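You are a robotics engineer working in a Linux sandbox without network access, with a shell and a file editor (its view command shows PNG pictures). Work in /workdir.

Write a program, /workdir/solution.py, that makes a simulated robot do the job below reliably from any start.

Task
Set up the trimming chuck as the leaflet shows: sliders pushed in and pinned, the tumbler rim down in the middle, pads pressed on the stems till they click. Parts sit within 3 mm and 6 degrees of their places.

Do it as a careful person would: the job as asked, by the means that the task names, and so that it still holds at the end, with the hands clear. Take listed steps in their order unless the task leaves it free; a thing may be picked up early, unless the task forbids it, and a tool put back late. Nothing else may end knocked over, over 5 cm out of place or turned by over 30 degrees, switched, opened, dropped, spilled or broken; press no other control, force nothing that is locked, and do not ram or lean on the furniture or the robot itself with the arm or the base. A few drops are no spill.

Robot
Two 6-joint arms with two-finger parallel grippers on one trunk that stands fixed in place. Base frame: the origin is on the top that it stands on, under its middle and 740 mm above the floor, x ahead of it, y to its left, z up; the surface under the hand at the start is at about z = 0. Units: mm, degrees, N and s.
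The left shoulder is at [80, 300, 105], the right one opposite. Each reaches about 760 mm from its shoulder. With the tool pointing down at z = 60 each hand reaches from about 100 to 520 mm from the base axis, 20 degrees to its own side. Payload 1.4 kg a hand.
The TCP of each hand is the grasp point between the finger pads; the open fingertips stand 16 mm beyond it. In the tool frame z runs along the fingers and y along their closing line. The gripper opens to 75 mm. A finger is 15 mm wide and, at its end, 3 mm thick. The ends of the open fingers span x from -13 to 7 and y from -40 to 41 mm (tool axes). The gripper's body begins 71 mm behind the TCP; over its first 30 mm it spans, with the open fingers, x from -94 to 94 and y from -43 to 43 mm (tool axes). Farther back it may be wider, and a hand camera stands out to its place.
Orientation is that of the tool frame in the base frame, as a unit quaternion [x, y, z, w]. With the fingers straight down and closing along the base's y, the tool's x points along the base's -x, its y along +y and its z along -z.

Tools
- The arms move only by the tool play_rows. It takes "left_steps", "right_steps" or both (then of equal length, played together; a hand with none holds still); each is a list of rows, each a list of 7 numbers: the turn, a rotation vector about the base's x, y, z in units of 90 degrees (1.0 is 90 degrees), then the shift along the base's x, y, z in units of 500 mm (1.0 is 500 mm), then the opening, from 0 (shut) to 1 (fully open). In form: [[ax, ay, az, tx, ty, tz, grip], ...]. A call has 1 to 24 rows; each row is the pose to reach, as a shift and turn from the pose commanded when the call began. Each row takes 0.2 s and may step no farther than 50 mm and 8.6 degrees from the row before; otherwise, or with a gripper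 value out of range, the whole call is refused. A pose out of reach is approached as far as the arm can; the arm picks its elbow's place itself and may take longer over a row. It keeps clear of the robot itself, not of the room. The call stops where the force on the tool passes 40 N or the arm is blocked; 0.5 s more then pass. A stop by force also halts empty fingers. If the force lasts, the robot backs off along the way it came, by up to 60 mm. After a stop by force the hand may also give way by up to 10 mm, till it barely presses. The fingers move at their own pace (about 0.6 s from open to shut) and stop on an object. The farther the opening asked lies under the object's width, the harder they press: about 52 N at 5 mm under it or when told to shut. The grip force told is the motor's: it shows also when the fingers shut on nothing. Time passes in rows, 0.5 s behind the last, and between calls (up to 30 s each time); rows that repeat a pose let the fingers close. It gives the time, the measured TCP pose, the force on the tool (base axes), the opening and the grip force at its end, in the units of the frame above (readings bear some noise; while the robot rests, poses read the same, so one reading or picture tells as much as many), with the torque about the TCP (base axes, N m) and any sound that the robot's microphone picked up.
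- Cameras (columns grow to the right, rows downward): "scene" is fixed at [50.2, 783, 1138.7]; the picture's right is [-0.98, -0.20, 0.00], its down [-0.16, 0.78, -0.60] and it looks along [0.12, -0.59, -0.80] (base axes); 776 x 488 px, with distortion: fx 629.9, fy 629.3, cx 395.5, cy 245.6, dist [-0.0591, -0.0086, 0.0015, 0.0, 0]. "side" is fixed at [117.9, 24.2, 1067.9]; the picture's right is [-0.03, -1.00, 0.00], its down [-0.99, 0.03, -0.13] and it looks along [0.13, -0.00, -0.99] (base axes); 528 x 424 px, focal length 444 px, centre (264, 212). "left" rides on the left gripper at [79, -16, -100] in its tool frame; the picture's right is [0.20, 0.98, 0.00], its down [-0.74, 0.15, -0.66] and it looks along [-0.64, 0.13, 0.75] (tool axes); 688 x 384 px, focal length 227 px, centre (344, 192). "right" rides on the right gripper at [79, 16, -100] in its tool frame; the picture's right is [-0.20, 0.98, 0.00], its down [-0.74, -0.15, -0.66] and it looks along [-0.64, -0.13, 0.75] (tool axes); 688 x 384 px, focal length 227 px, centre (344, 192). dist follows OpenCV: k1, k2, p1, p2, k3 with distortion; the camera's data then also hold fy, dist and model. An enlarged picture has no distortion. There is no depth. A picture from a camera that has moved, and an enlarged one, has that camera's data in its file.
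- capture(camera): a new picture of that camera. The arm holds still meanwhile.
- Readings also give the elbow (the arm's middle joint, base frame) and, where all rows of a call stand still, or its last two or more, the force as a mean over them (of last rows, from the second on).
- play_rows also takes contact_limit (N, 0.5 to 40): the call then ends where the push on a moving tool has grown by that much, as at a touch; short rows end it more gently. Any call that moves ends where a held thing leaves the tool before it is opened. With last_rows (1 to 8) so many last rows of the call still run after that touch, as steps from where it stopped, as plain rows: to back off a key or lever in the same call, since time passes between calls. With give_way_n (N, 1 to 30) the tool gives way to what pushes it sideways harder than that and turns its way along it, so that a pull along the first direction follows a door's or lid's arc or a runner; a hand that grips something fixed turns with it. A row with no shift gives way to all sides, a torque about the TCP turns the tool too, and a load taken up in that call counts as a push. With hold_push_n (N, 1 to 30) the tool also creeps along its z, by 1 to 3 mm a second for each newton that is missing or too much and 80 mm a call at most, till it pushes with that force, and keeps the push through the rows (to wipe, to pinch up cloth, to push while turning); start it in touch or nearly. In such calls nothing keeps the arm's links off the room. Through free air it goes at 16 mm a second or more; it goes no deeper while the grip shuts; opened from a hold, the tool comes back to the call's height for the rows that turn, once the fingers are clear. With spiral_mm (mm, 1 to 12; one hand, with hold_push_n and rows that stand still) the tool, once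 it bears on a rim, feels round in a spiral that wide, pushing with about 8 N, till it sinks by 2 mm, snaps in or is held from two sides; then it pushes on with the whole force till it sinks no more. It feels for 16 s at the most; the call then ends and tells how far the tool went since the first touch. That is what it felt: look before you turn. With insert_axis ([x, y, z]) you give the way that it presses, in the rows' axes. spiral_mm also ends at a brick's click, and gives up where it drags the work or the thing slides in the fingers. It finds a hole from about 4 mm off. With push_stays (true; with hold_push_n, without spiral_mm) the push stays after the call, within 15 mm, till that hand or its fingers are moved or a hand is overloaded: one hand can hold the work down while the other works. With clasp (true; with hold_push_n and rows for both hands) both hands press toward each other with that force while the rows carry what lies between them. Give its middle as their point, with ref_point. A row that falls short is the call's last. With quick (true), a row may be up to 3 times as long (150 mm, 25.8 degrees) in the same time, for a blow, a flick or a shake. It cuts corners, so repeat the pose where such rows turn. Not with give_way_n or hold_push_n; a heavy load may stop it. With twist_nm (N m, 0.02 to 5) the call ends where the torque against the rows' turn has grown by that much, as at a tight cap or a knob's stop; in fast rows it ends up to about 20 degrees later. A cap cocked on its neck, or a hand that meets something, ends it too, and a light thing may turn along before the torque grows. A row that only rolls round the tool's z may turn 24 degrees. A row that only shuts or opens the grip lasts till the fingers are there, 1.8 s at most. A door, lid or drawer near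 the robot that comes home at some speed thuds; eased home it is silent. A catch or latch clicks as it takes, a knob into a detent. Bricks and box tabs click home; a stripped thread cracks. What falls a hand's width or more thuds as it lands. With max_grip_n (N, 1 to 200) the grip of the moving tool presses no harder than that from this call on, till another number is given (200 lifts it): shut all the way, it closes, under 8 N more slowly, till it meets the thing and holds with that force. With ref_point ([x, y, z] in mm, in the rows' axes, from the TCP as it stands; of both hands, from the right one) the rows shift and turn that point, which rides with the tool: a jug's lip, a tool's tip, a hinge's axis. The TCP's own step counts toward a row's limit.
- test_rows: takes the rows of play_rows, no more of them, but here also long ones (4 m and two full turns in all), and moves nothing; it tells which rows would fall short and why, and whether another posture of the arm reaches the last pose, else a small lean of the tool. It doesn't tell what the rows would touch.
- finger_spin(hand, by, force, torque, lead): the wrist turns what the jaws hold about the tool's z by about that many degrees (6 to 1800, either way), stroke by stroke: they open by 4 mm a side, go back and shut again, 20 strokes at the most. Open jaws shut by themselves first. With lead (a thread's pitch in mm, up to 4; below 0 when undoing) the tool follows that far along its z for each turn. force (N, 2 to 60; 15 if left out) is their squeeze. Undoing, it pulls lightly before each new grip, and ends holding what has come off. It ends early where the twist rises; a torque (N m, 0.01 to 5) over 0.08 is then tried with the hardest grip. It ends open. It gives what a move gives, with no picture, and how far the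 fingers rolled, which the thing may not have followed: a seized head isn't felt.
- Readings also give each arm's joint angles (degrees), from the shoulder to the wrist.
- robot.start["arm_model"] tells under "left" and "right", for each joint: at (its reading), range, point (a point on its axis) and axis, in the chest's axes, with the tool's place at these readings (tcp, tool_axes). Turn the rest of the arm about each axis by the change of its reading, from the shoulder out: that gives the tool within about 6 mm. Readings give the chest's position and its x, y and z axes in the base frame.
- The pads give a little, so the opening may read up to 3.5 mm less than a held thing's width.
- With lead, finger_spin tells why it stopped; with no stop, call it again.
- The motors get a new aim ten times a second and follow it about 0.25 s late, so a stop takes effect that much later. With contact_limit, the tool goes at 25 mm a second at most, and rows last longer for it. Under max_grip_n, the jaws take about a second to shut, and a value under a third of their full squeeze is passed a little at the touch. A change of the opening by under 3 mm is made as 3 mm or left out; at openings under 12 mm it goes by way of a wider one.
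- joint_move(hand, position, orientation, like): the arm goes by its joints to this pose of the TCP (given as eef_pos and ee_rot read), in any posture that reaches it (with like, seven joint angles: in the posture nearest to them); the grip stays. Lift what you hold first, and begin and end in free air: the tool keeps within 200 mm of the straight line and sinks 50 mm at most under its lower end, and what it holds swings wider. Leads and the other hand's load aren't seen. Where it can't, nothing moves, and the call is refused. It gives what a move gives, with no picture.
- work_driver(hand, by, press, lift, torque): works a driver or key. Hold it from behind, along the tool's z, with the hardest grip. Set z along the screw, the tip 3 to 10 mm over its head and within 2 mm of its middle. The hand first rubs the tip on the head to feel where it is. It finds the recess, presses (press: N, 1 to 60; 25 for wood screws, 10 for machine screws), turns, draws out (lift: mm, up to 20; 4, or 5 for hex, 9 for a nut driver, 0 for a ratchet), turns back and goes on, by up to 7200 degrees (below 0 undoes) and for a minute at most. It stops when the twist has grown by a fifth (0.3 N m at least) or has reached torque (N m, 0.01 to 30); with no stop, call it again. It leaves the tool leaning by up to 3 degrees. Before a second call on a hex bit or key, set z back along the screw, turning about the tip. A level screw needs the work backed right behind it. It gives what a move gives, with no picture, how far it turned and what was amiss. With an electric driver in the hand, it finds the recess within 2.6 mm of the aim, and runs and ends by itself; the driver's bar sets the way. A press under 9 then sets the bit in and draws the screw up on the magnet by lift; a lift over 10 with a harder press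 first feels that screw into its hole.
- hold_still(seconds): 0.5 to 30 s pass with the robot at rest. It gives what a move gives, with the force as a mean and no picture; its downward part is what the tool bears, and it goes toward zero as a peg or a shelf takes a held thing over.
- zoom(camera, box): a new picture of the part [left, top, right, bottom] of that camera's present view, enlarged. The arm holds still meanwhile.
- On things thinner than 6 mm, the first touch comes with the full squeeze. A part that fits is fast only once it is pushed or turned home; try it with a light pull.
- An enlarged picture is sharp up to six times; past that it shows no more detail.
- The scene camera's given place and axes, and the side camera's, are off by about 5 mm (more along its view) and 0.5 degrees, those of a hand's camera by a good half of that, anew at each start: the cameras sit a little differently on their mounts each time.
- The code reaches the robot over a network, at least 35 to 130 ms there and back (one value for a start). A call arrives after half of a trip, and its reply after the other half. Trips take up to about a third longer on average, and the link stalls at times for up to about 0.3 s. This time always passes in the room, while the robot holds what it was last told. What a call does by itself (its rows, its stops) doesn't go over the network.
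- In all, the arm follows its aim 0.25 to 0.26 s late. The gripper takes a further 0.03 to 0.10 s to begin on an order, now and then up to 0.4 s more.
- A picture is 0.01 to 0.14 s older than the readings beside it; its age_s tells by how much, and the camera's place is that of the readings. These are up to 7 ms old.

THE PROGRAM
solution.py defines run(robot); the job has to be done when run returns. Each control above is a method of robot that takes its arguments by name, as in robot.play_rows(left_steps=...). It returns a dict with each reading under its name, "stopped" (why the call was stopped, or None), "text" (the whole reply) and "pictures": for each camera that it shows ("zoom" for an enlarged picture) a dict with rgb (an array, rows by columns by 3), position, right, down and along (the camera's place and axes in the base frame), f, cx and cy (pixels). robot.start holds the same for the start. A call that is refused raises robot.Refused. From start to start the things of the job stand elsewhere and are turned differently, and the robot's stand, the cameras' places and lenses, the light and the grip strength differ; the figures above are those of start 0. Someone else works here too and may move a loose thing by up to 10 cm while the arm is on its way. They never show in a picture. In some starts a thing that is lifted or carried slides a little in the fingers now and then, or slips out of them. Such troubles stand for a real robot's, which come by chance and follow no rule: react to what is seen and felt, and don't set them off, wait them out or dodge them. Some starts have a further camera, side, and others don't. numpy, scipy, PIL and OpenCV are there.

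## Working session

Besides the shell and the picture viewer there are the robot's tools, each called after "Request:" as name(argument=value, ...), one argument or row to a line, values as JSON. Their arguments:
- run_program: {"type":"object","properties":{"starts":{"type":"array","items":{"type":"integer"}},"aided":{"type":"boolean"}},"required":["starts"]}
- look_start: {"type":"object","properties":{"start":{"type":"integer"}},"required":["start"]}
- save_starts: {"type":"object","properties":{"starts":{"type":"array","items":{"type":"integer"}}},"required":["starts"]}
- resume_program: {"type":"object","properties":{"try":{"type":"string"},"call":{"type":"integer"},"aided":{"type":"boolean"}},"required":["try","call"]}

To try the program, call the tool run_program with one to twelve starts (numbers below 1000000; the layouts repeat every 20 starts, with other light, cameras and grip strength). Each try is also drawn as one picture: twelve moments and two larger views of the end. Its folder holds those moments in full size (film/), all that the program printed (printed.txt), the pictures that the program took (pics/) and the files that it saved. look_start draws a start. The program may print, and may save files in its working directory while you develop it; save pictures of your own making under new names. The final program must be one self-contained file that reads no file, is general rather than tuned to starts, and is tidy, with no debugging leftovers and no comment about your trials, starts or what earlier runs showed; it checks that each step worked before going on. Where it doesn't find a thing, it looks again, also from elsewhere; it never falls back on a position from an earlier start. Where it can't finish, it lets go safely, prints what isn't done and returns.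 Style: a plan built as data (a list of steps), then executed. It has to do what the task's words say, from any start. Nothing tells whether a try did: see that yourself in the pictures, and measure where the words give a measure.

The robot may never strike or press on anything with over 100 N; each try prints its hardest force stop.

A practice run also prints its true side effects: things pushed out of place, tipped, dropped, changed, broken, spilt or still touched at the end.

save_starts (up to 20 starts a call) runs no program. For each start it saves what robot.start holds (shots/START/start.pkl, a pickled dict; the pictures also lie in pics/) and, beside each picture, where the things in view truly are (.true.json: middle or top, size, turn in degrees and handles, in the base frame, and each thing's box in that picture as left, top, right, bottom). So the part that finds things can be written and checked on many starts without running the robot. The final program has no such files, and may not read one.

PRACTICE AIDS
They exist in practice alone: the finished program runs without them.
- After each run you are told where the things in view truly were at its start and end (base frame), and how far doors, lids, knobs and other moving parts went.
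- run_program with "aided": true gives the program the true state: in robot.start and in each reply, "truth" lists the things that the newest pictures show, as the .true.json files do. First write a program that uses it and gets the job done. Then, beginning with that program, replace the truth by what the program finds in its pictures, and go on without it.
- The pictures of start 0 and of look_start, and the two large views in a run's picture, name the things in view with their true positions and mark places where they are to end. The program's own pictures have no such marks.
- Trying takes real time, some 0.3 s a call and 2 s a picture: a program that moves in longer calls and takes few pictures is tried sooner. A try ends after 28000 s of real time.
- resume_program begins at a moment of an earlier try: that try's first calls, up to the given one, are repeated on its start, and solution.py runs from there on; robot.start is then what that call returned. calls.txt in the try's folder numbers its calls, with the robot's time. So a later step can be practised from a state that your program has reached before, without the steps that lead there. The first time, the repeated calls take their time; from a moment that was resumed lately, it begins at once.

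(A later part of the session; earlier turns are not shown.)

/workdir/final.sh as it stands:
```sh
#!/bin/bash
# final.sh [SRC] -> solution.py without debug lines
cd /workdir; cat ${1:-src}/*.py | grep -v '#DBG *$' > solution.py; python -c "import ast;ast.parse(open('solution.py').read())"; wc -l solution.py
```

```bash
cd /workdir && ./final.sh && sed -n 1,640p solution.py
```

```text
2390 solution.py
import copy
import functools
import itertools
import math

import cv2
import numpy as np
from scipy.spatial import ConvexHull
from scipy.spatial.transform import Rotation

X, Y, Z = np.eye(3)
HERE = np.eye(4)


# ---------------------------------------------------------------- poses

def unit(v):
    v = np.asarray(v, float)
    return v / max(np.linalg.norm(v), 1e-12)


def turn(vector):
    """Rotation matrix of a rotation vector in radians."""
    return cv2.Rodrigues(np.asarray(vector, float))[0]


def about(axis, degrees):
    return turn(unit(axis) * math.radians(degrees))


def turn_vector(matrix):
    return Rotation.from_matrix(matrix[:3, :3]).as_rotvec()


def pose(rotation=None, place=(0, 0, 0)):
    out = np.eye(4)
    if rotation is not None:
        out[:3, :3] = rotation
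    out[:3, 3] = place
    return out


def inverse(p):
    return pose(p[:3, :3].T, -p[:3, :3].T @ p[:3, 3])


def carry(p, points):
    return np.asarray(points, float) @ p[:3, :3].T + p[:3, 3]


def shifted(p, by):
    return pose(p[:3, :3], p[:3, 3] + by)


def apart(a, b):
    """Distance (mm) and angle (degrees) between two poses."""
    cosine = (np.trace(a[:3, :3].T @ b[:3, :3]) - 1) / 2
    return np.linalg.norm(a[:3, 3] - b[:3, 3]), math.degrees(math.acos(np.clip(cosine, -1, 1)))


def between(a, b, share):
    rotation = turn(share * turn_vector(b[:3, :3] @ a[:3, :3].T)) @ a[:3, :3]
    return pose(rotation, a[:3, 3] + share * (b[:3, 3] - a[:3, 3]))


def angle(a, b):
    return math.degrees(math.acos(np.clip(unit(a) @ unit(b), -1, 1)))


def onto(a, b):
    """The least rotation that takes direction a to direction b."""
    axis = np.cross(unit(a), unit(b))
    if np.linalg.norm(axis) < 1e-9:
        axis = np.cross(a, X if abs(unit(a)[0]) < 0.9 else Y)
    return about(axis, angle(a, b))


# ---------------------------------------------------------------- arm kinematics
# Joints in radians: yaw, shoulder, elbow, wrist pitch, wrist swing, roll.

ARM_FOOT = {"left": np.array([60.0, 300.0, 105.0]), "right": np.array([60.0, -300.0, 105.0])}
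SHOULDER_OUT, UPPER_ARM, FOREARM, WRIST_DROP = 20.0, 264.0, np.array([245.0, 0.0, 60.0]), 74.0
WRIST_TO_TCP = np.array([44.0, 0.0, 166.3])
TOOL_DOWN = np.diag([-1.0, 1.0, -1.0])
JOINT_RANGE = {"left": np.radians([[-173, 148], [-88, 118], [-88, 85], [-178, -2], [-88, 88], [-118, 118]]),
               "right": np.radians([[-148, 173], [-88, 118], [-88, 85], [-178, -2], [-88, 88], [-118, 118]])}


def links(side, q):
    """Points on the six joints' axes, these axes, and the tool's pose."""
    r1 = turn(Z * q[0])
    r2 = r1 @ turn(Y * q[1])
    r3 = r2 @ turn(Y * q[2])
    r4 = r3 @ turn(Y * q[3])
    r5 = r4 @ turn(X * q[4])
    tool = r5 @ turn(Z * q[5]) @ TOOL_DOWN
    shoulder = ARM_FOOT[side] + r1[:, 0] * SHOULDER_OUT
    elbow = shoulder + r2[:, 2] * UPPER_ARM
    knuckle = elbow + r3 @ FOREARM
    wrist = knuckle - r4[:, 2] * WRIST_DROP
    points = np.array([ARM_FOOT[side], shoulder, elbow, knuckle, wrist, wrist])
    axes = np.array([Z, r1[:, 1], r1[:, 1], r1[:, 1], r4[:, 0], r5[:, 2]])
    return points, axes, pose(tool, wrist + tool @ WRIST_TO_TCP)


def tool_at(side, q):
    return links(side, q)[2]


def joints_for(side, p):
    """The elbow-up joint angles of a tool pose, or of each in a list; not a number beyond the arm's length."""
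    wx, wy, wz = (p[..., :3, 3] - p[..., :3, :3] @ WRIST_TO_TCP - ARM_FOOT[side]).T
    yaw = np.arctan2(wy, wx)
    x, y, z = (p[..., :3, :3] @ TOOL_DOWN).T.swapaxes(0, 1)
    ahead, across = x * np.cos(yaw) + y * np.sin(yaw), y * np.cos(yaw) - x * np.sin(yaw)
    swing = np.arcsin(np.clip(-across[2], -1, 1))
    pitch, roll = np.arctan2(ahead[2], z[2]), np.arctan2(across[0], across[1])
    out = np.hypot(wx, wy) - SHOULDER_OUT + WRIST_DROP * np.sin(pitch)
    up = wz + WRIST_DROP * np.cos(pitch)
    span, fore = np.hypot(out, up), math.hypot(FOREARM[0], FOREARM[2])
    span = np.where((span > 40) & (span < UPPER_ARM + fore), span, np.nan)
    shoulder = np.arctan2(out, up) - np.arccos((span ** 2 + UPPER_ARM ** 2 - fore ** 2) / (2 * span * UPPER_ARM))
    fore_lean = np.arctan2(out - UPPER_ARM * np.sin(shoulder), up - UPPER_ARM * np.cos(shoulder))
    elbow = fore_lean - math.atan2(FOREARM[0], FOREARM[2]) - shoulder
    return np.array([yaw, shoulder, elbow, pitch - shoulder - elbow, swing, roll]).T


def slack(side, q):
    """Degrees by which the joint nearest to its end stays inside its range."""
    low, high = JOINT_RANGE[side].T
    return np.fmax(np.degrees(np.minimum(q - low, high - q).min(-1)), -99)


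def hand_pose(place, heading, lean=0.0):
    """A tool pose with the camera behind the heading and the fingers leaning ahead by lean."""
    return pose(about(Z, heading) @ about(Y, -lean) @ TOOL_DOWN, place)


# ---------------------------------------------------------------- shapes

class Block:
    """A convex solid, given by its corners."""

    def __init__(self, corners):
        self.corners = np.asarray(corners, float)
        planes = ConvexHull(self.corners).equations
        self.planes = planes[np.unique(planes.round(5), axis=0, return_index=True)[1]]
        self.middle = (self.corners.min(0) + self.corners.max(0)) / 2
        self.radius = np.linalg.norm(self.corners - self.middle, axis=1).max()

    def gap(self, points):
        """A lower bound of each point's distance; below zero inside."""
        return (points @ self.planes[:, :3].T + self.planes[:, 3]).max(-1)

    def hides(self, points, eye, grown=0.0):
        """Which points the block covers, seen from the eye."""
        rays = eye - points
        share = np.clip(((self.middle - points) * rays).sum(1) / (rays * rays).sum(1), 0, 1)
        near = np.linalg.norm(points + rays * share[:, None] - self.middle, axis=1) < self.radius + 2 * abs(grown)
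        out = np.zeros(len(points), bool)
        if near.any():
            height = points[near] @ self.planes[:, :3].T + self.planes[:, 3] - grown
            rate = rays[near] @ self.planes[:, :3].T
            cross = -height / np.where(np.abs(rate) < 1e-9, 1e-9, rate)
            enter = np.where(rate <= -1e-9, cross, 0).max(1)
            leave = np.where(rate > -1e-9, cross, 1).min(1)
            out[near] = np.maximum(enter, 0) < np.minimum(leave, 1)
        return out


def box(x, y, z):
    return np.array(list(itertools.product(x, y, z)), float)


def circle(radius, z, count=24, phase=0.0):
    a = np.radians(phase) + np.arange(count) * 2 * np.pi / count
    return np.c_[radius * np.cos(a), radius * np.sin(a), np.full(count, float(z))]


def loop(corners):
    return list(zip(corners, np.roll(corners, -1, 0)))


def box_edges(corners):
    return [(corners[i], corners[i | bit]) for i in range(8) for bit in (1, 2, 4) if not i & bit]


def skin(corners, spacing):
    """Points all over the convex solid with these corners."""
    points = []
    for face in corners[ConvexHull(corners).simplices]:
        count = int(np.linalg.norm(face - np.roll(face, 1, 0), axis=1).max() / spacing) + 1
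        points += [np.array([i, j, count - i - j]) @ face / count for i in range(count + 1) for j in range(count + 1 - i)]
    points = np.vstack([corners, points])
    first = np.unique(np.floor(points / spacing), axis=0, return_index=True)[1]
    return points[np.union1d(first, np.arange(len(corners)))]


class Shape:
    """Convex blocks with the edges, drawn lines and round walls that a camera sees of them."""

    def __init__(self, blocks, edges=(), lines=(), walls=(), spacing=1.5):
        self.blocks = [Block(corners) for corners in blocks]
        self.walls = walls
        self.spacing = spacing
        points, tangents, drawn = [np.zeros((0, 3))], [np.zeros((0, 3))], []
        for is_line, group in enumerate((edges, lines)):
            for a, b in group:
                a, b = np.asarray(a, float), np.asarray(b, float)
                count = max(1, int(np.linalg.norm(b - a) / spacing))
                points.append(a + np.outer((np.arange(count) + 0.5) / count, b - a))
                tangents.append(np.tile(unit(b - a), (count, 1)))
                drawn += [is_line] * count
        self.points, self.tangents = np.vstack(points), np.vstack(tangents)
        self.drawn = np.array(drawn, bool)
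        self.corners = np.vstack([block.corners for block in self.blocks])
        self.ends = np.cumsum([len(block.corners) for block in self.blocks])
        self.middle = (self.corners.min(0) + self.corners.max(0)) / 2
        self.radius = np.linalg.norm(self.corners - self.middle, axis=1).max()

    def gap(self, points):
        return np.min([block.gap(points) for block in self.blocks], 0)

    def hides(self, points, eye, grown=0.0):
        out = np.zeros(len(points), bool)
        for block in self.blocks:
            out |= block.hides(points, eye, grown)
        return out

    def outline(self, eye):
        """Points on all edges and on the limbs of the round walls, their tangents, and which are drawn lines."""
        points, tangents = [self.points], [self.tangents]
        out, bearing = max(math.hypot(eye[0], eye[1]), 1e-6), math.atan2(eye[1], eye[0])
        for r0, z0, r1, z1 in self.walls:
            cosine = (r0 + (r1 - r0) * (eye[2] - z0) / (z1 - z0)) / out
            if abs(cosine) < 0.98:
                count = max(2, int(abs(z1 - z0) / self.spacing * 1.5))
                for a in (bearing - math.acos(cosine), bearing + math.acos(cosine)):
                    low = np.array([r0 * math.cos(a), r0 * math.sin(a), z0])
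                    high = np.array([r1 * math.cos(a), r1 * math.sin(a), z1])
                    points.append(low + np.outer((np.arange(count) + 0.5) / count, high - low))
                    tangents.append(np.tile(unit(high - low), (count, 1)))
        points = np.vstack(points)
        return points, np.vstack(tangents), np.r_[self.drawn, np.zeros(len(points) - len(self.drawn), bool)]


def turned_shape(sections, rims, spacing=1.0):
    """A body of revolution: each section is a convex profile of (radius, z), each rim a visible circle."""
    blocks = [np.vstack([circle(r, z) for r, z in section]) for section in sections]
    edges = [edge for r, z in rims for edge in loop(circle(r, z, 48))]
    walls = [(*a, *b) for section in sections for a, b in zip(section, section[1:]) if b[1] - a[1] > 3]
    return Shape(blocks, edges, walls=walls, spacing=spacing)


# ---------------------------------------------------------------- pictures

class View:
    """A picture without distortion, its camera's pose, and the placed shapes that may stand in front."""

    def __init__(self, picture):
        self.f, self.cx, self.cy = picture["f"], picture["cx"] - 0.5, picture["cy"] - 0.5
        self.rgb = np.ascontiguousarray(picture["rgb"])
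        if picture.get("dist") is not None:
            lens = np.array([[self.f, 0, self.cx], [0, picture.get("fy", self.f), self.cy], [0, 0, 1]])
            plain = np.array([[self.f, 0, self.cx], [0, self.f, self.cy], [0, 0, 1]])
            self.rgb = cv2.undistort(self.rgb, lens, np.asarray(picture["dist"], float), None, plain)
        u, _, vt = np.linalg.svd(np.array([picture["right"], picture["down"], picture["along"]]).T)
        self.camera = pose(u @ vt, picture["position"])
        self.height, self.width = self.rgb.shape[:2]
        self.screens, self.hand, self.valid = [], None, True
        self.cast = np.zeros(2)
        self.layers = {}

    def behind(self, *screens):
        """The same picture with other things in front."""
        view = copy.copy(self)
        view.screens = list(screens)
        return view

    def around(self, point, radius, size):
        """A small square view, as if the camera were turned to a point and showed so many mm round it."""
        small = copy.copy(self)
        sight = point - self.camera[:3, 3]
        small.camera = pose(onto(self.camera[:3, 2], sight) @ self.camera[:3, :3], self.camera[:3, 3])
        small.f, small.cx, small.cy = size / 2 * np.linalg.norm(sight) / radius, (size - 1) / 2, (size - 1) / 2
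        small.width, small.height, small.layers = size, size, {}
        pixels = self.project(small.camera[:3, 3] + small.rays(small.pixels()))
        small.rgb, small.valid = sample(self.smooth() if self.f > 1.5 * small.f else self.rgb, pixels), self.inside(pixels, 0)
        return small

    def pixels(self):
        return np.dstack(np.meshgrid(np.arange(self.width), np.arange(self.height)))

    def smooth(self):
        if "smooth" not in self.layers:
            self.layers["smooth"] = cv2.GaussianBlur(self.rgb.astype(np.float32), (0, 0), 0.7)
        return self.layers["smooth"]

    def project(self, points):
        local = carry(inverse(self.camera), points)
        depth = np.maximum(local[..., 2:], 1e-3)
        return local[..., :2] / depth * self.f + (self.cx, self.cy)

    def rays(self, pixels):
        flat = (np.asarray(pixels, float) - (self.cx, self.cy)) / self.f
        return np.concatenate([flat, np.ones_like(flat[..., :1])], -1) @ self.camera[:3, :3].T

    def at_height(self, pixels, z):
        rays = self.rays(pixels)
        return self.camera[:3, 3] + rays * ((z - self.camera[2, 3]) / np.minimum(rays[..., 2:], -1e-3))

    def inside(self, pixels, border=2):
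        return ((pixels >= border) & (pixels < (self.width - 1 - border, self.height - 1 - border))).all(-1)

    def shows(self, points, border=2):
        """Which points lie in the picture with nothing known in front of them."""
        seen = self.inside(self.project(points), border)
        for shape, at, grown in self.screens:
            back = inverse(at)
            seen[seen] = ~shape.hides(carry(back, points[seen]), carry(back, self.camera[:3, 3]), grown)
        return seen

    def silhouette(self, shape, at):
        mask = np.zeros((self.height, self.width), np.uint8)
        pixels = (np.clip(self.project(carry(at, shape.corners)), -4000, 4000) * 4).astype(np.int32)
        for corners in np.split(pixels, shape.ends[:-1]):
            cv2.fillConvexPoly(mask, cv2.convexHull(corners), 1, shift=2)
        return mask


def sample(image, pixels):
    flat = np.ascontiguousarray(pixels.reshape(len(pixels), -1, 2), np.float32)
    values = cv2.remap(image, flat, None, cv2.INTER_LINEAR, borderMode=cv2.BORDER_REPLICATE)
    return values.reshape(pixels.shape[:-1] + image.shape[2:])


# ---------------------------------------------------------------- fitting shapes to edges

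def seen_outline(shape, at, view):
    """The part of a shape's outline that a view shows, in the shape's own frame."""
    eye = carry(inverse(at), view.camera[:3, 3])
    points, tangents, drawn = shape.outline(eye)
    seen = view.shows(carry(at, points), 4)
    seen[seen] = ~shape.hides(points[seen], eye, -0.12)
    return points[seen], tangents[seen], drawn[seen]


def find_edges(view, points, tangents, drawn, reach):
    """Looks across each model edge for edges in the picture: gives pixel, normal, and the best offsets and strengths."""
< truncated lines 351-355 >
...reach) - 3, int(reach) + 4)
    grid = (pixels[:, None, None] + normals[:, None, None] * steps[None, :, None, None]
            + along[:, None, None] * np.array([-2.0, -1, 0, 1, 2])[None, None, :, None])
    profile = sample(view.smooth(), grid).mean(2)
    light = 60 + profile.mean((1, 2))[:, None]
    step = np.linalg.norm(profile[:, 3:-1] - profile[:, 1:-3], axis=2)
    grey = profile.mean(2)
    line = np.maximum(grey[:, 4:] + grey[:, :-4] - 2 * grey[:, 2:-2], 0)
    response = np.where(drawn[:, None], line, step) * 120 / light
    before, middle, after = response[:, :-2], response[:, 1:-1], response[:, 2:]
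    peaks = np.where((middle >= before) & (middle > after), middle, 0)
    offsets = steps[3:-3] + 0.5 * (before - after) / np.minimum(before + after - 2 * middle, -1e-6)
    best = np.argsort(-peaks, axis=1)[:, :3]
    return pixels, normals, np.take_along_axis(offsets, best, 1), np.take_along_axis(peaks, best, 1)


def moved(at, step, pivot):
    """A pose after a turn step[:3] about the pivot and a shift step[3:]."""
    rotation = turn(step[:3])
    return pose(rotation @ at[:3, :3], pivot + rotation @ (at[:3, 3] - pivot) + step[3:])


def belief(degrees, mm, axes=None):
    """Information matrix of a pose whose turns and shifts along the given axes are known so well."""
    spread = np.r_[np.radians(np.broadcast_to(degrees, 3)), np.broadcast_to(mm, 3)]
    frame = np.kron(np.eye(2), np.eye(3) if axes is None else axes)
    return frame @ np.diag(spread ** -2.0) @ frame.T


class Fit:
    """A fitted pose, the share of its outline that the pictures confirm, and how well they fix it."""

    def __init__(self, at, support=0.0, count=0, information=None):
        self.at, self.support, self.count, self.information = at, support, count, information


def edge_terms(view, points, normals, pivot):
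    """Change of each point's pixel along its normal for a turn about the pivot and a shift."""
    local = carry(inverse(view.camera), points)
    pull = np.c_[normals, -(normals * local[:, :2]).sum(1) / local[:, 2]] * (view.f / local[:, 2:])
    pull = pull @ view.camera[:3, :3].T
    return np.c_[np.cross(points - pivot, pull), pull]


def fit_edges(shape, at, views, prior, reaches, pivot=None, expected=None):
    """Moves a shape till its outline lies on the pictures' edges; reaches are the search widths in pixels."""
    expected = at if expected is None else expected
    anchor = carry(inverse(at), carry(at, shape.middle) if pivot is None else pivot)
    result = Fit(at)
    for reach in reaches:
        found = []
        for view in views:
            points, tangents, drawn = seen_outline(shape, at, view)
            if len(points) >= 5:
                found.append((view, points, *find_edges(view, carry(at, points), tangents @ at[:3, :3].T, drawn, reach)))
        if not found:
            return Fit(at)
        for width in reach * np.array([0.8, 0.6, 0.45, 0.35, 0.35]):
            centre = carry(at, anchor)
            information, pull, confirmed = np.zeros((6, 6)), np.zeros(6), []
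            for view, points, pixels, normals, offsets, strengths in found:
                placed = carry(at, points)
                misses = offsets - ((view.project(placed) - pixels) * normals).sum(1)[:, None]
                trust = strengths ** 2 / (strengths ** 2 + 100) / (1 + (misses / width) ** 2) ** 2
                pick = trust.argmax(1)[:, None]
                miss, weight, strength = (np.take_along_axis(a, pick, 1)[:, 0] for a in (misses, trust, strengths))
                terms = edge_terms(view, placed, normals, centre)
                weight = weight / (1.0 + width ** 2)
                information += (terms * weight[:, None]).T @ terms
                pull += terms.T @ (weight * miss)
                confirmed.append((np.abs(miss) < max(1.0, view.f / 700)) & (strength > 5))
            drift = np.r_[turn_vector(at[:3, :3] @ expected[:3, :3].T), centre - carry(expected, anchor)]
            at = moved(at, np.linalg.solve(information + prior, pull - prior @ drift), centre)
        confirmed = np.concatenate(confirmed)
        result = Fit(at, confirmed.mean(), int(confirmed.sum()), information)
    return result


# ---------------------------------------------------------------- searching pictures

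def in_batches(score, poses, points):
    """Scores for many poses of a set of points."""
    poses = np.asarray(poses)
    return np.concatenate([score(points @ batch[:, :3, :3].transpose(0, 2, 1) + batch[:, None, :3, 3])
                           for batch in np.array_split(poses, len(poses) // 500 + 1)])


def shade_match(view, shaded, poses):
    """How well light and dark in the picture go with those of shaded points at each of the poses."""
    points, shades = shaded
    if "shades" not in view.layers:
        grey = np.log(cv2.GaussianBlur(view.rgb.mean(2, dtype=np.float32), (0, 0), 2) + 20)
        free = 1 - np.max([view.silhouette(shape, at) for shape, at, _ in view.screens], 0)
        view.layers["shades"] = np.dstack([grey, np.pad(free[2:-2, 2:-2], 2)]).astype(np.float32)

    def score(placed):
        grey, free = np.moveaxis(sample(view.layers["shades"], view.project(placed)), -1, 0)
        count = free.sum(1, keepdims=True) + 1e-3
        a, b = (free * (v - (v * free).sum(1, keepdims=True) / count) for v in (grey, shades))
        return (a * b).sum(1) / np.sqrt(((a * a).sum(1) + 0.02 * count[:, 0]) * (b * b).sum(1) + 1) * free.mean(1) ** 0.5

    return in_batches(score, poses, points)


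def edge_match(view, shape, poses):
    """How strong the picture's edges are along a shape's outline at each of some poses that differ little."""
    if "slopes" not in view.layers:
        light = cv2.GaussianBlur(np.log(view.rgb.astype(np.float32) + 20), (0, 0), 2)
        view.layers["slopes"] = np.gradient(light, axis=(1, 0))
    middle = poses[len(poses) // 2]
    points, tangents, _ = (items[::3] for items in seen_outline(shape, middle, view))
    along = view.project(carry(middle, points + 0.1 * tangents)) - view.project(carry(middle, points))
    along /= np.linalg.norm(along, axis=1, keepdims=True)

    def score(placed):
        pixels = view.project(placed)
        rightward, downward = (sample(slopes, pixels) for slopes in view.layers["slopes"])
        strength = np.linalg.norm(downward * along[:, :1] - rightward * along[:, 1:], axis=-1) * view.inside(pixels)
        return (strength / (strength + 0.035)).mean(1)

    return in_batches(score, poses, points) if len(points) else np.zeros(len(poses))


def climb(score, at, pivot, degrees, mm):
    """The best-scoring pose near a first guess, by drawing poses in ever narrower clouds."""
    chance = np.random.default_rng(0)
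    spread = np.r_[np.radians(np.broadcast_to(degrees, 3)), np.broadcast_to(mm, 3)]
    mean, cloud = np.zeros(6), np.eye(6)
    for _ in range(8):
        steps = chance.multivariate_normal(mean, cloud, 200)
        scores = score([moved(at, step * spread, pivot) for step in steps]) - 0.002 * (steps ** 2).sum(1)
        best = steps[np.argsort(-scores)[:20]]
        mean, cloud = best.mean(0), 1.4 * np.cov(best.T) + 0.002 * np.eye(6)
    return moved(at, mean * spread, pivot)


def flat_poses(xs, ys, yaws):
    return [pose(rotation, (x, y, 0)) for rotation in (about(Z, yaw) for yaw in yaws) for x in xs for y in ys]


# ---------------------------------------------------------------- the fixture
# Every place below is in the fixture's frame: on the table under the plate's middle, x along a channel.

BOARD_TOP, PLATE_TOP, CHANNEL_FLOOR = 12.0, 28.0, 35.8
CHANNELS = [pose(about(Z, 120 * k)) for k in range(3)]
BOARD_HALF = np.array([139.2, 308.7])


def fixture_shape():
    board = box(BOARD_HALF[0] * np.array([-1, 1]), BOARD_HALF[1] * np.array([-1, 1]), (0, 11.8))
    racks = [box((-33, 103), (252, 278), (12, 27.8)), box((-26, 106), (-191, -159), (12, 25.8))]
    plate = np.vstack([circle(120, 12, 32), circle(120, 27, 32), circle(119, PLATE_TOP, 32)])
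    blocks = [board, plate] + racks
    edges = [edge for edge in box_edges(board) if edge[0][2] > 1] + box_edges(racks[0]) + box_edges(racks[1])
    for radius, z in ((120, 27), (119, PLATE_TOP), (31.9, 39.9), (30.4, 39.9)):
        edges += loop(circle(radius, z, 64))
    lane = [box((32, 116.8), (-21, 21), (PLATE_TOP, CHANNEL_FLOOR))]
    lane_edges = [((116.8, -21, PLATE_TOP), (116.8, 21, PLATE_TOP)), ((116.8, -15.4, 35.8), (116.8, 15.4, 35.8))]
    lane_edges += loop(circle(3.5, CHANNEL_FLOOR, 12) + [74, 0, 0])
    for s in (-1, 1):
        wall = [(15.4 * s, 35.8), (18 * s, 40.4), (21 * s, 40.4), (21 * s, PLATE_TOP)]
        lane += [np.array([(x, y, z) for x in (60, 116.8) for y, z in wall]),
                 box((32, 60), (15.4 * s, 21 * s), (35.8, 40.4)), box((32, 60), (11.8 * s, 21 * s), (40.4, 43.5))]
        lane_edges += [((60 if z > PLATE_TOP else 32, y, z), (116.8, y, z)) for y, z in wall]
        lane_edges += [((116.8, 21 * s, PLATE_TOP), (116.8, 21 * s, 40.4)), ((32, 21 * s, PLATE_TOP), (32, 21 * s, 43.5))]
        lane_edges += loop(np.array([(32, 11.8 * s, 43.5), (60, 11.8 * s, 43.5), (60, 21 * s, 43.5), (32, 21 * s, 43.5)]))
    for channel in CHANNELS:
        blocks += [carry(channel, block) for block in lane]
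        edges += [carry(channel, edge) for edge in lane_edges]
    lines = [edge for radius in (50, 70, 90, 110) for edge in loop(circle(radius, 28.1, 28))]
    return Shape(blocks, edges, lines, spacing=2.9)


def plate_shades():
    """Points on and round the plate, and how light each looks."""
    points = np.vstack([circle(r, PLATE_TOP, count, 7) for r, count in
                        ((15, 6), (46, 24), (64, 36), (82, 48), (98, 48), (111, 48), (127, 48), (135, 48))])
    lanes = [carry(inverse(channel), points) for channel in CHANNELS]
    in_lane = np.any([(lane[:, 0] > 32) & (abs(lane[:, 1]) < 21) for lane in lanes], 0)
    on_board = np.hypot(points[:, 0], points[:, 1]) > 120
    points[:, 2] = np.select([on_board, in_lane], [BOARD_TOP, CHANNEL_FLOOR], PLATE_TOP)
    return points, np.select([on_board, in_lane], [0.2, 0.0], 1.0)


def ground_under(points):
    """The height of the table, the board or the plate."""
    on_board = (abs(points[..., :2]) < BOARD_HALF).all(-1)
    return np.where(np.hypot(points[..., 0], points[..., 1]) < 120, PLATE_TOP, BOARD_TOP * on_board)


FIXTURE = fixture_shape()
PLATE_SHADES = plate_shades()
RING = Shape([box((29.8, 32), (-6.3, 6.3), (PLATE_TOP, 40)) @ about(Z, side).T for side in np.arange(0, 360, 22.5)])
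TABLE = Shape([box((-900, 900), (-1200, 1200), (-40, 0))])
CAMERA_POLE = Shape([np.vstack([circle(54, 0, 12), circle(54, 50, 12), circle(38, 110, 12)]),
                     np.vstack([circle(30, 110, 12), circle(30, 500, 12) - 90 * X])])
ARM_BASE = Shape([np.vstack([box((-38, 38), (-102, 102), (0,)), circle(38, 70, 12)])])


# ---------------------------------------------------------------- the leaflet
# Its origin is the middle of the sheet's foot; the sheet leans back along x.

def on_sheet(across, up):
    return np.stack(np.broadcast_arrays(0.469 * np.asarray(up), 210.0 - across, 0.883 * np.asarray(up) + 1), -1)


DRAWINGS = [(58.5 + 101 * k, 192, 34, 0.5 if k else 0.3) for k in range(4)] + [
    (58.5, 54, 34, 0.6), (159.5, 51, 34, 0.6), (260.5, 68, 34, 0.1), (361.5, 66, 46, 0.0)]


def leaflet_shape():
    sheet = on_sheet(np.array([0, 420, 420, 0]), [0, 0, 297, 297])
    lines = [on_sheet(np.array([8, 412]), up) for up in (8, 138.5, 269)]
    lines += [on_sheet(8 + 101 * k, [8, 269]) for k in range(5)]
    return Shape([np.vstack([sheet, sheet[:2] + [193, 0, 0]])], loop(sheet), lines, spacing=4)


def leaflet_shades():
    """Points on the sheet and on the table before it, and how light each looks."""
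    across, up = (a.ravel() for a in np.meshgrid(np.arange(5, 420, 14.0), np.arange(4, 240, 14.0)))
    shades = np.ones(len(up))
    for x, y, height, shade in DRAWINGS:
        shades[np.hypot((across - x) / 46, (up - y) / height) < 1] = shade
    table = np.array(list(itertools.product((-4, -10), np.arange(-205, 210, 10.0), (0,))))
    return np.vstack([on_sheet(across, up), table]), np.r_[shades, np.full(len(table), 0.5)]


LEAFLET = leaflet_shape()
LEAFLET_SHADES = leaflet_shades()


# ---------------------------------------------------------------- the hand, in its tool frame

FULL_OPENING, FINGERTIP = 75.0, 16.3
FINGER_SECTIONS = [(FINGERTIP, -4.4, 0, 2.7), (-11, -29, 0.8, 7.6), (-40, -58, 2.4, 20), (-54, -95, 3, 28), (-70, -95, 3, 30)]
FINGER = [np.vstack([box((back, 7), (inner, outer), (z,)) for z, back, inner, outer in pair])
          for pair in zip(FINGER_SECTIONS, FINGER_SECTIONS[1:])]
PALM = [box((-95, 8), (-48, 48), (-108, -70)), np.vstack([circle(32, z, 8) - [44, 0, 0] for z in (-108, -150)])]


def on_both_fingers(points, opening):
    points = np.asarray(points, float) + [0, opening / 2, 0]
    return [points, points * [1, -1, 1]]


@functools.lru_cache(None)
def hand_shape(opening):
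    return Shape([block for section in FINGER for block in on_both_fingers(section, opening)] + PALM)


def open_fingers():
    """The outline that a hand's camera sees of its fully open fingers."""
    outline = [(7, 22.97, -48), (7, 7.63, -11.1), (7, 2.72, FINGERTIP), (7, 0, FINGERTIP), (-4.4, 0, FINGERTIP),
               (-19, 0.11, 0), (-39.4, 1.62, -22), (-57.9, 3.0, -40)]
    edges = [edge for finger in on_both_fingers(outline, FULL_OPENING) for edge in zip(finger, finger[1:])]
    return Shape([box((-1, 1), (-1, 1), (200, 201))], edges, spacing=0.75)


OPEN_FINGERS = open_fingers()
FINGER_SKIN = np.vstack([skin(section, 3.5 if k == 0 else 8) for k, section in enumerate(FINGER)])
PALM_SKIN = np.vstack([skin(block, 12) for block in PALM])
CAMERA_SKIN = np.vstack([skin(box((66, 99), (-31, 0), (-124, -90)), 12), np.linspace((-15, 0, -135), (70, -16, -115), 8)])


@functools.lru_cache(None)
def hand_skin(side, opening):
    """Points all over a hand, and the room that each needs round it."""
    camera = CAMERA_SKIN * [1, 1 if side == "left" else -1, 1]
    points = np.vstack(on_both_fingers(FINGER_SKIN, opening) + [PALM_SKIN, camera])
    return points, np.interp(points[:, 2], [-70, -11, FINGERTIP], [7, 2.5, 1])


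# ---------------------------------------------------------------- the parts
# Each part's origin is the middle of its foot, with z up as it sits in the chuck.

def slider_shape():
    def flange(z):
        return np.array([(-27, -13, z), (-24, -15, z), (27, -15, z), (27, 15, z), (-24, 15, z), (-27, 13, z)], float)

    deck, tower = box((-3.2, 27), (-11, 11), (3.8, 7.8)), box((-27, -3.2), (-11, 11), (3.8, 28))
    edges = loop(flange(0)) + loop(flange(3.8))[:5] + list(zip(flange(0), flange(3.8))) + box_edges(tower)
    edges += [edge for edge in box_edges(deck) if edge[1][0] > 0]
    edges += loop(circle(3.8, 7.8, 12) + [PIN_HOLE, 0, 0])
    return Shape([np.vstack([flange(0), flange(3.8)]), deck, tower], edges, spacing=0.94)


def leanings(*tilts, spins=(0,)):
```

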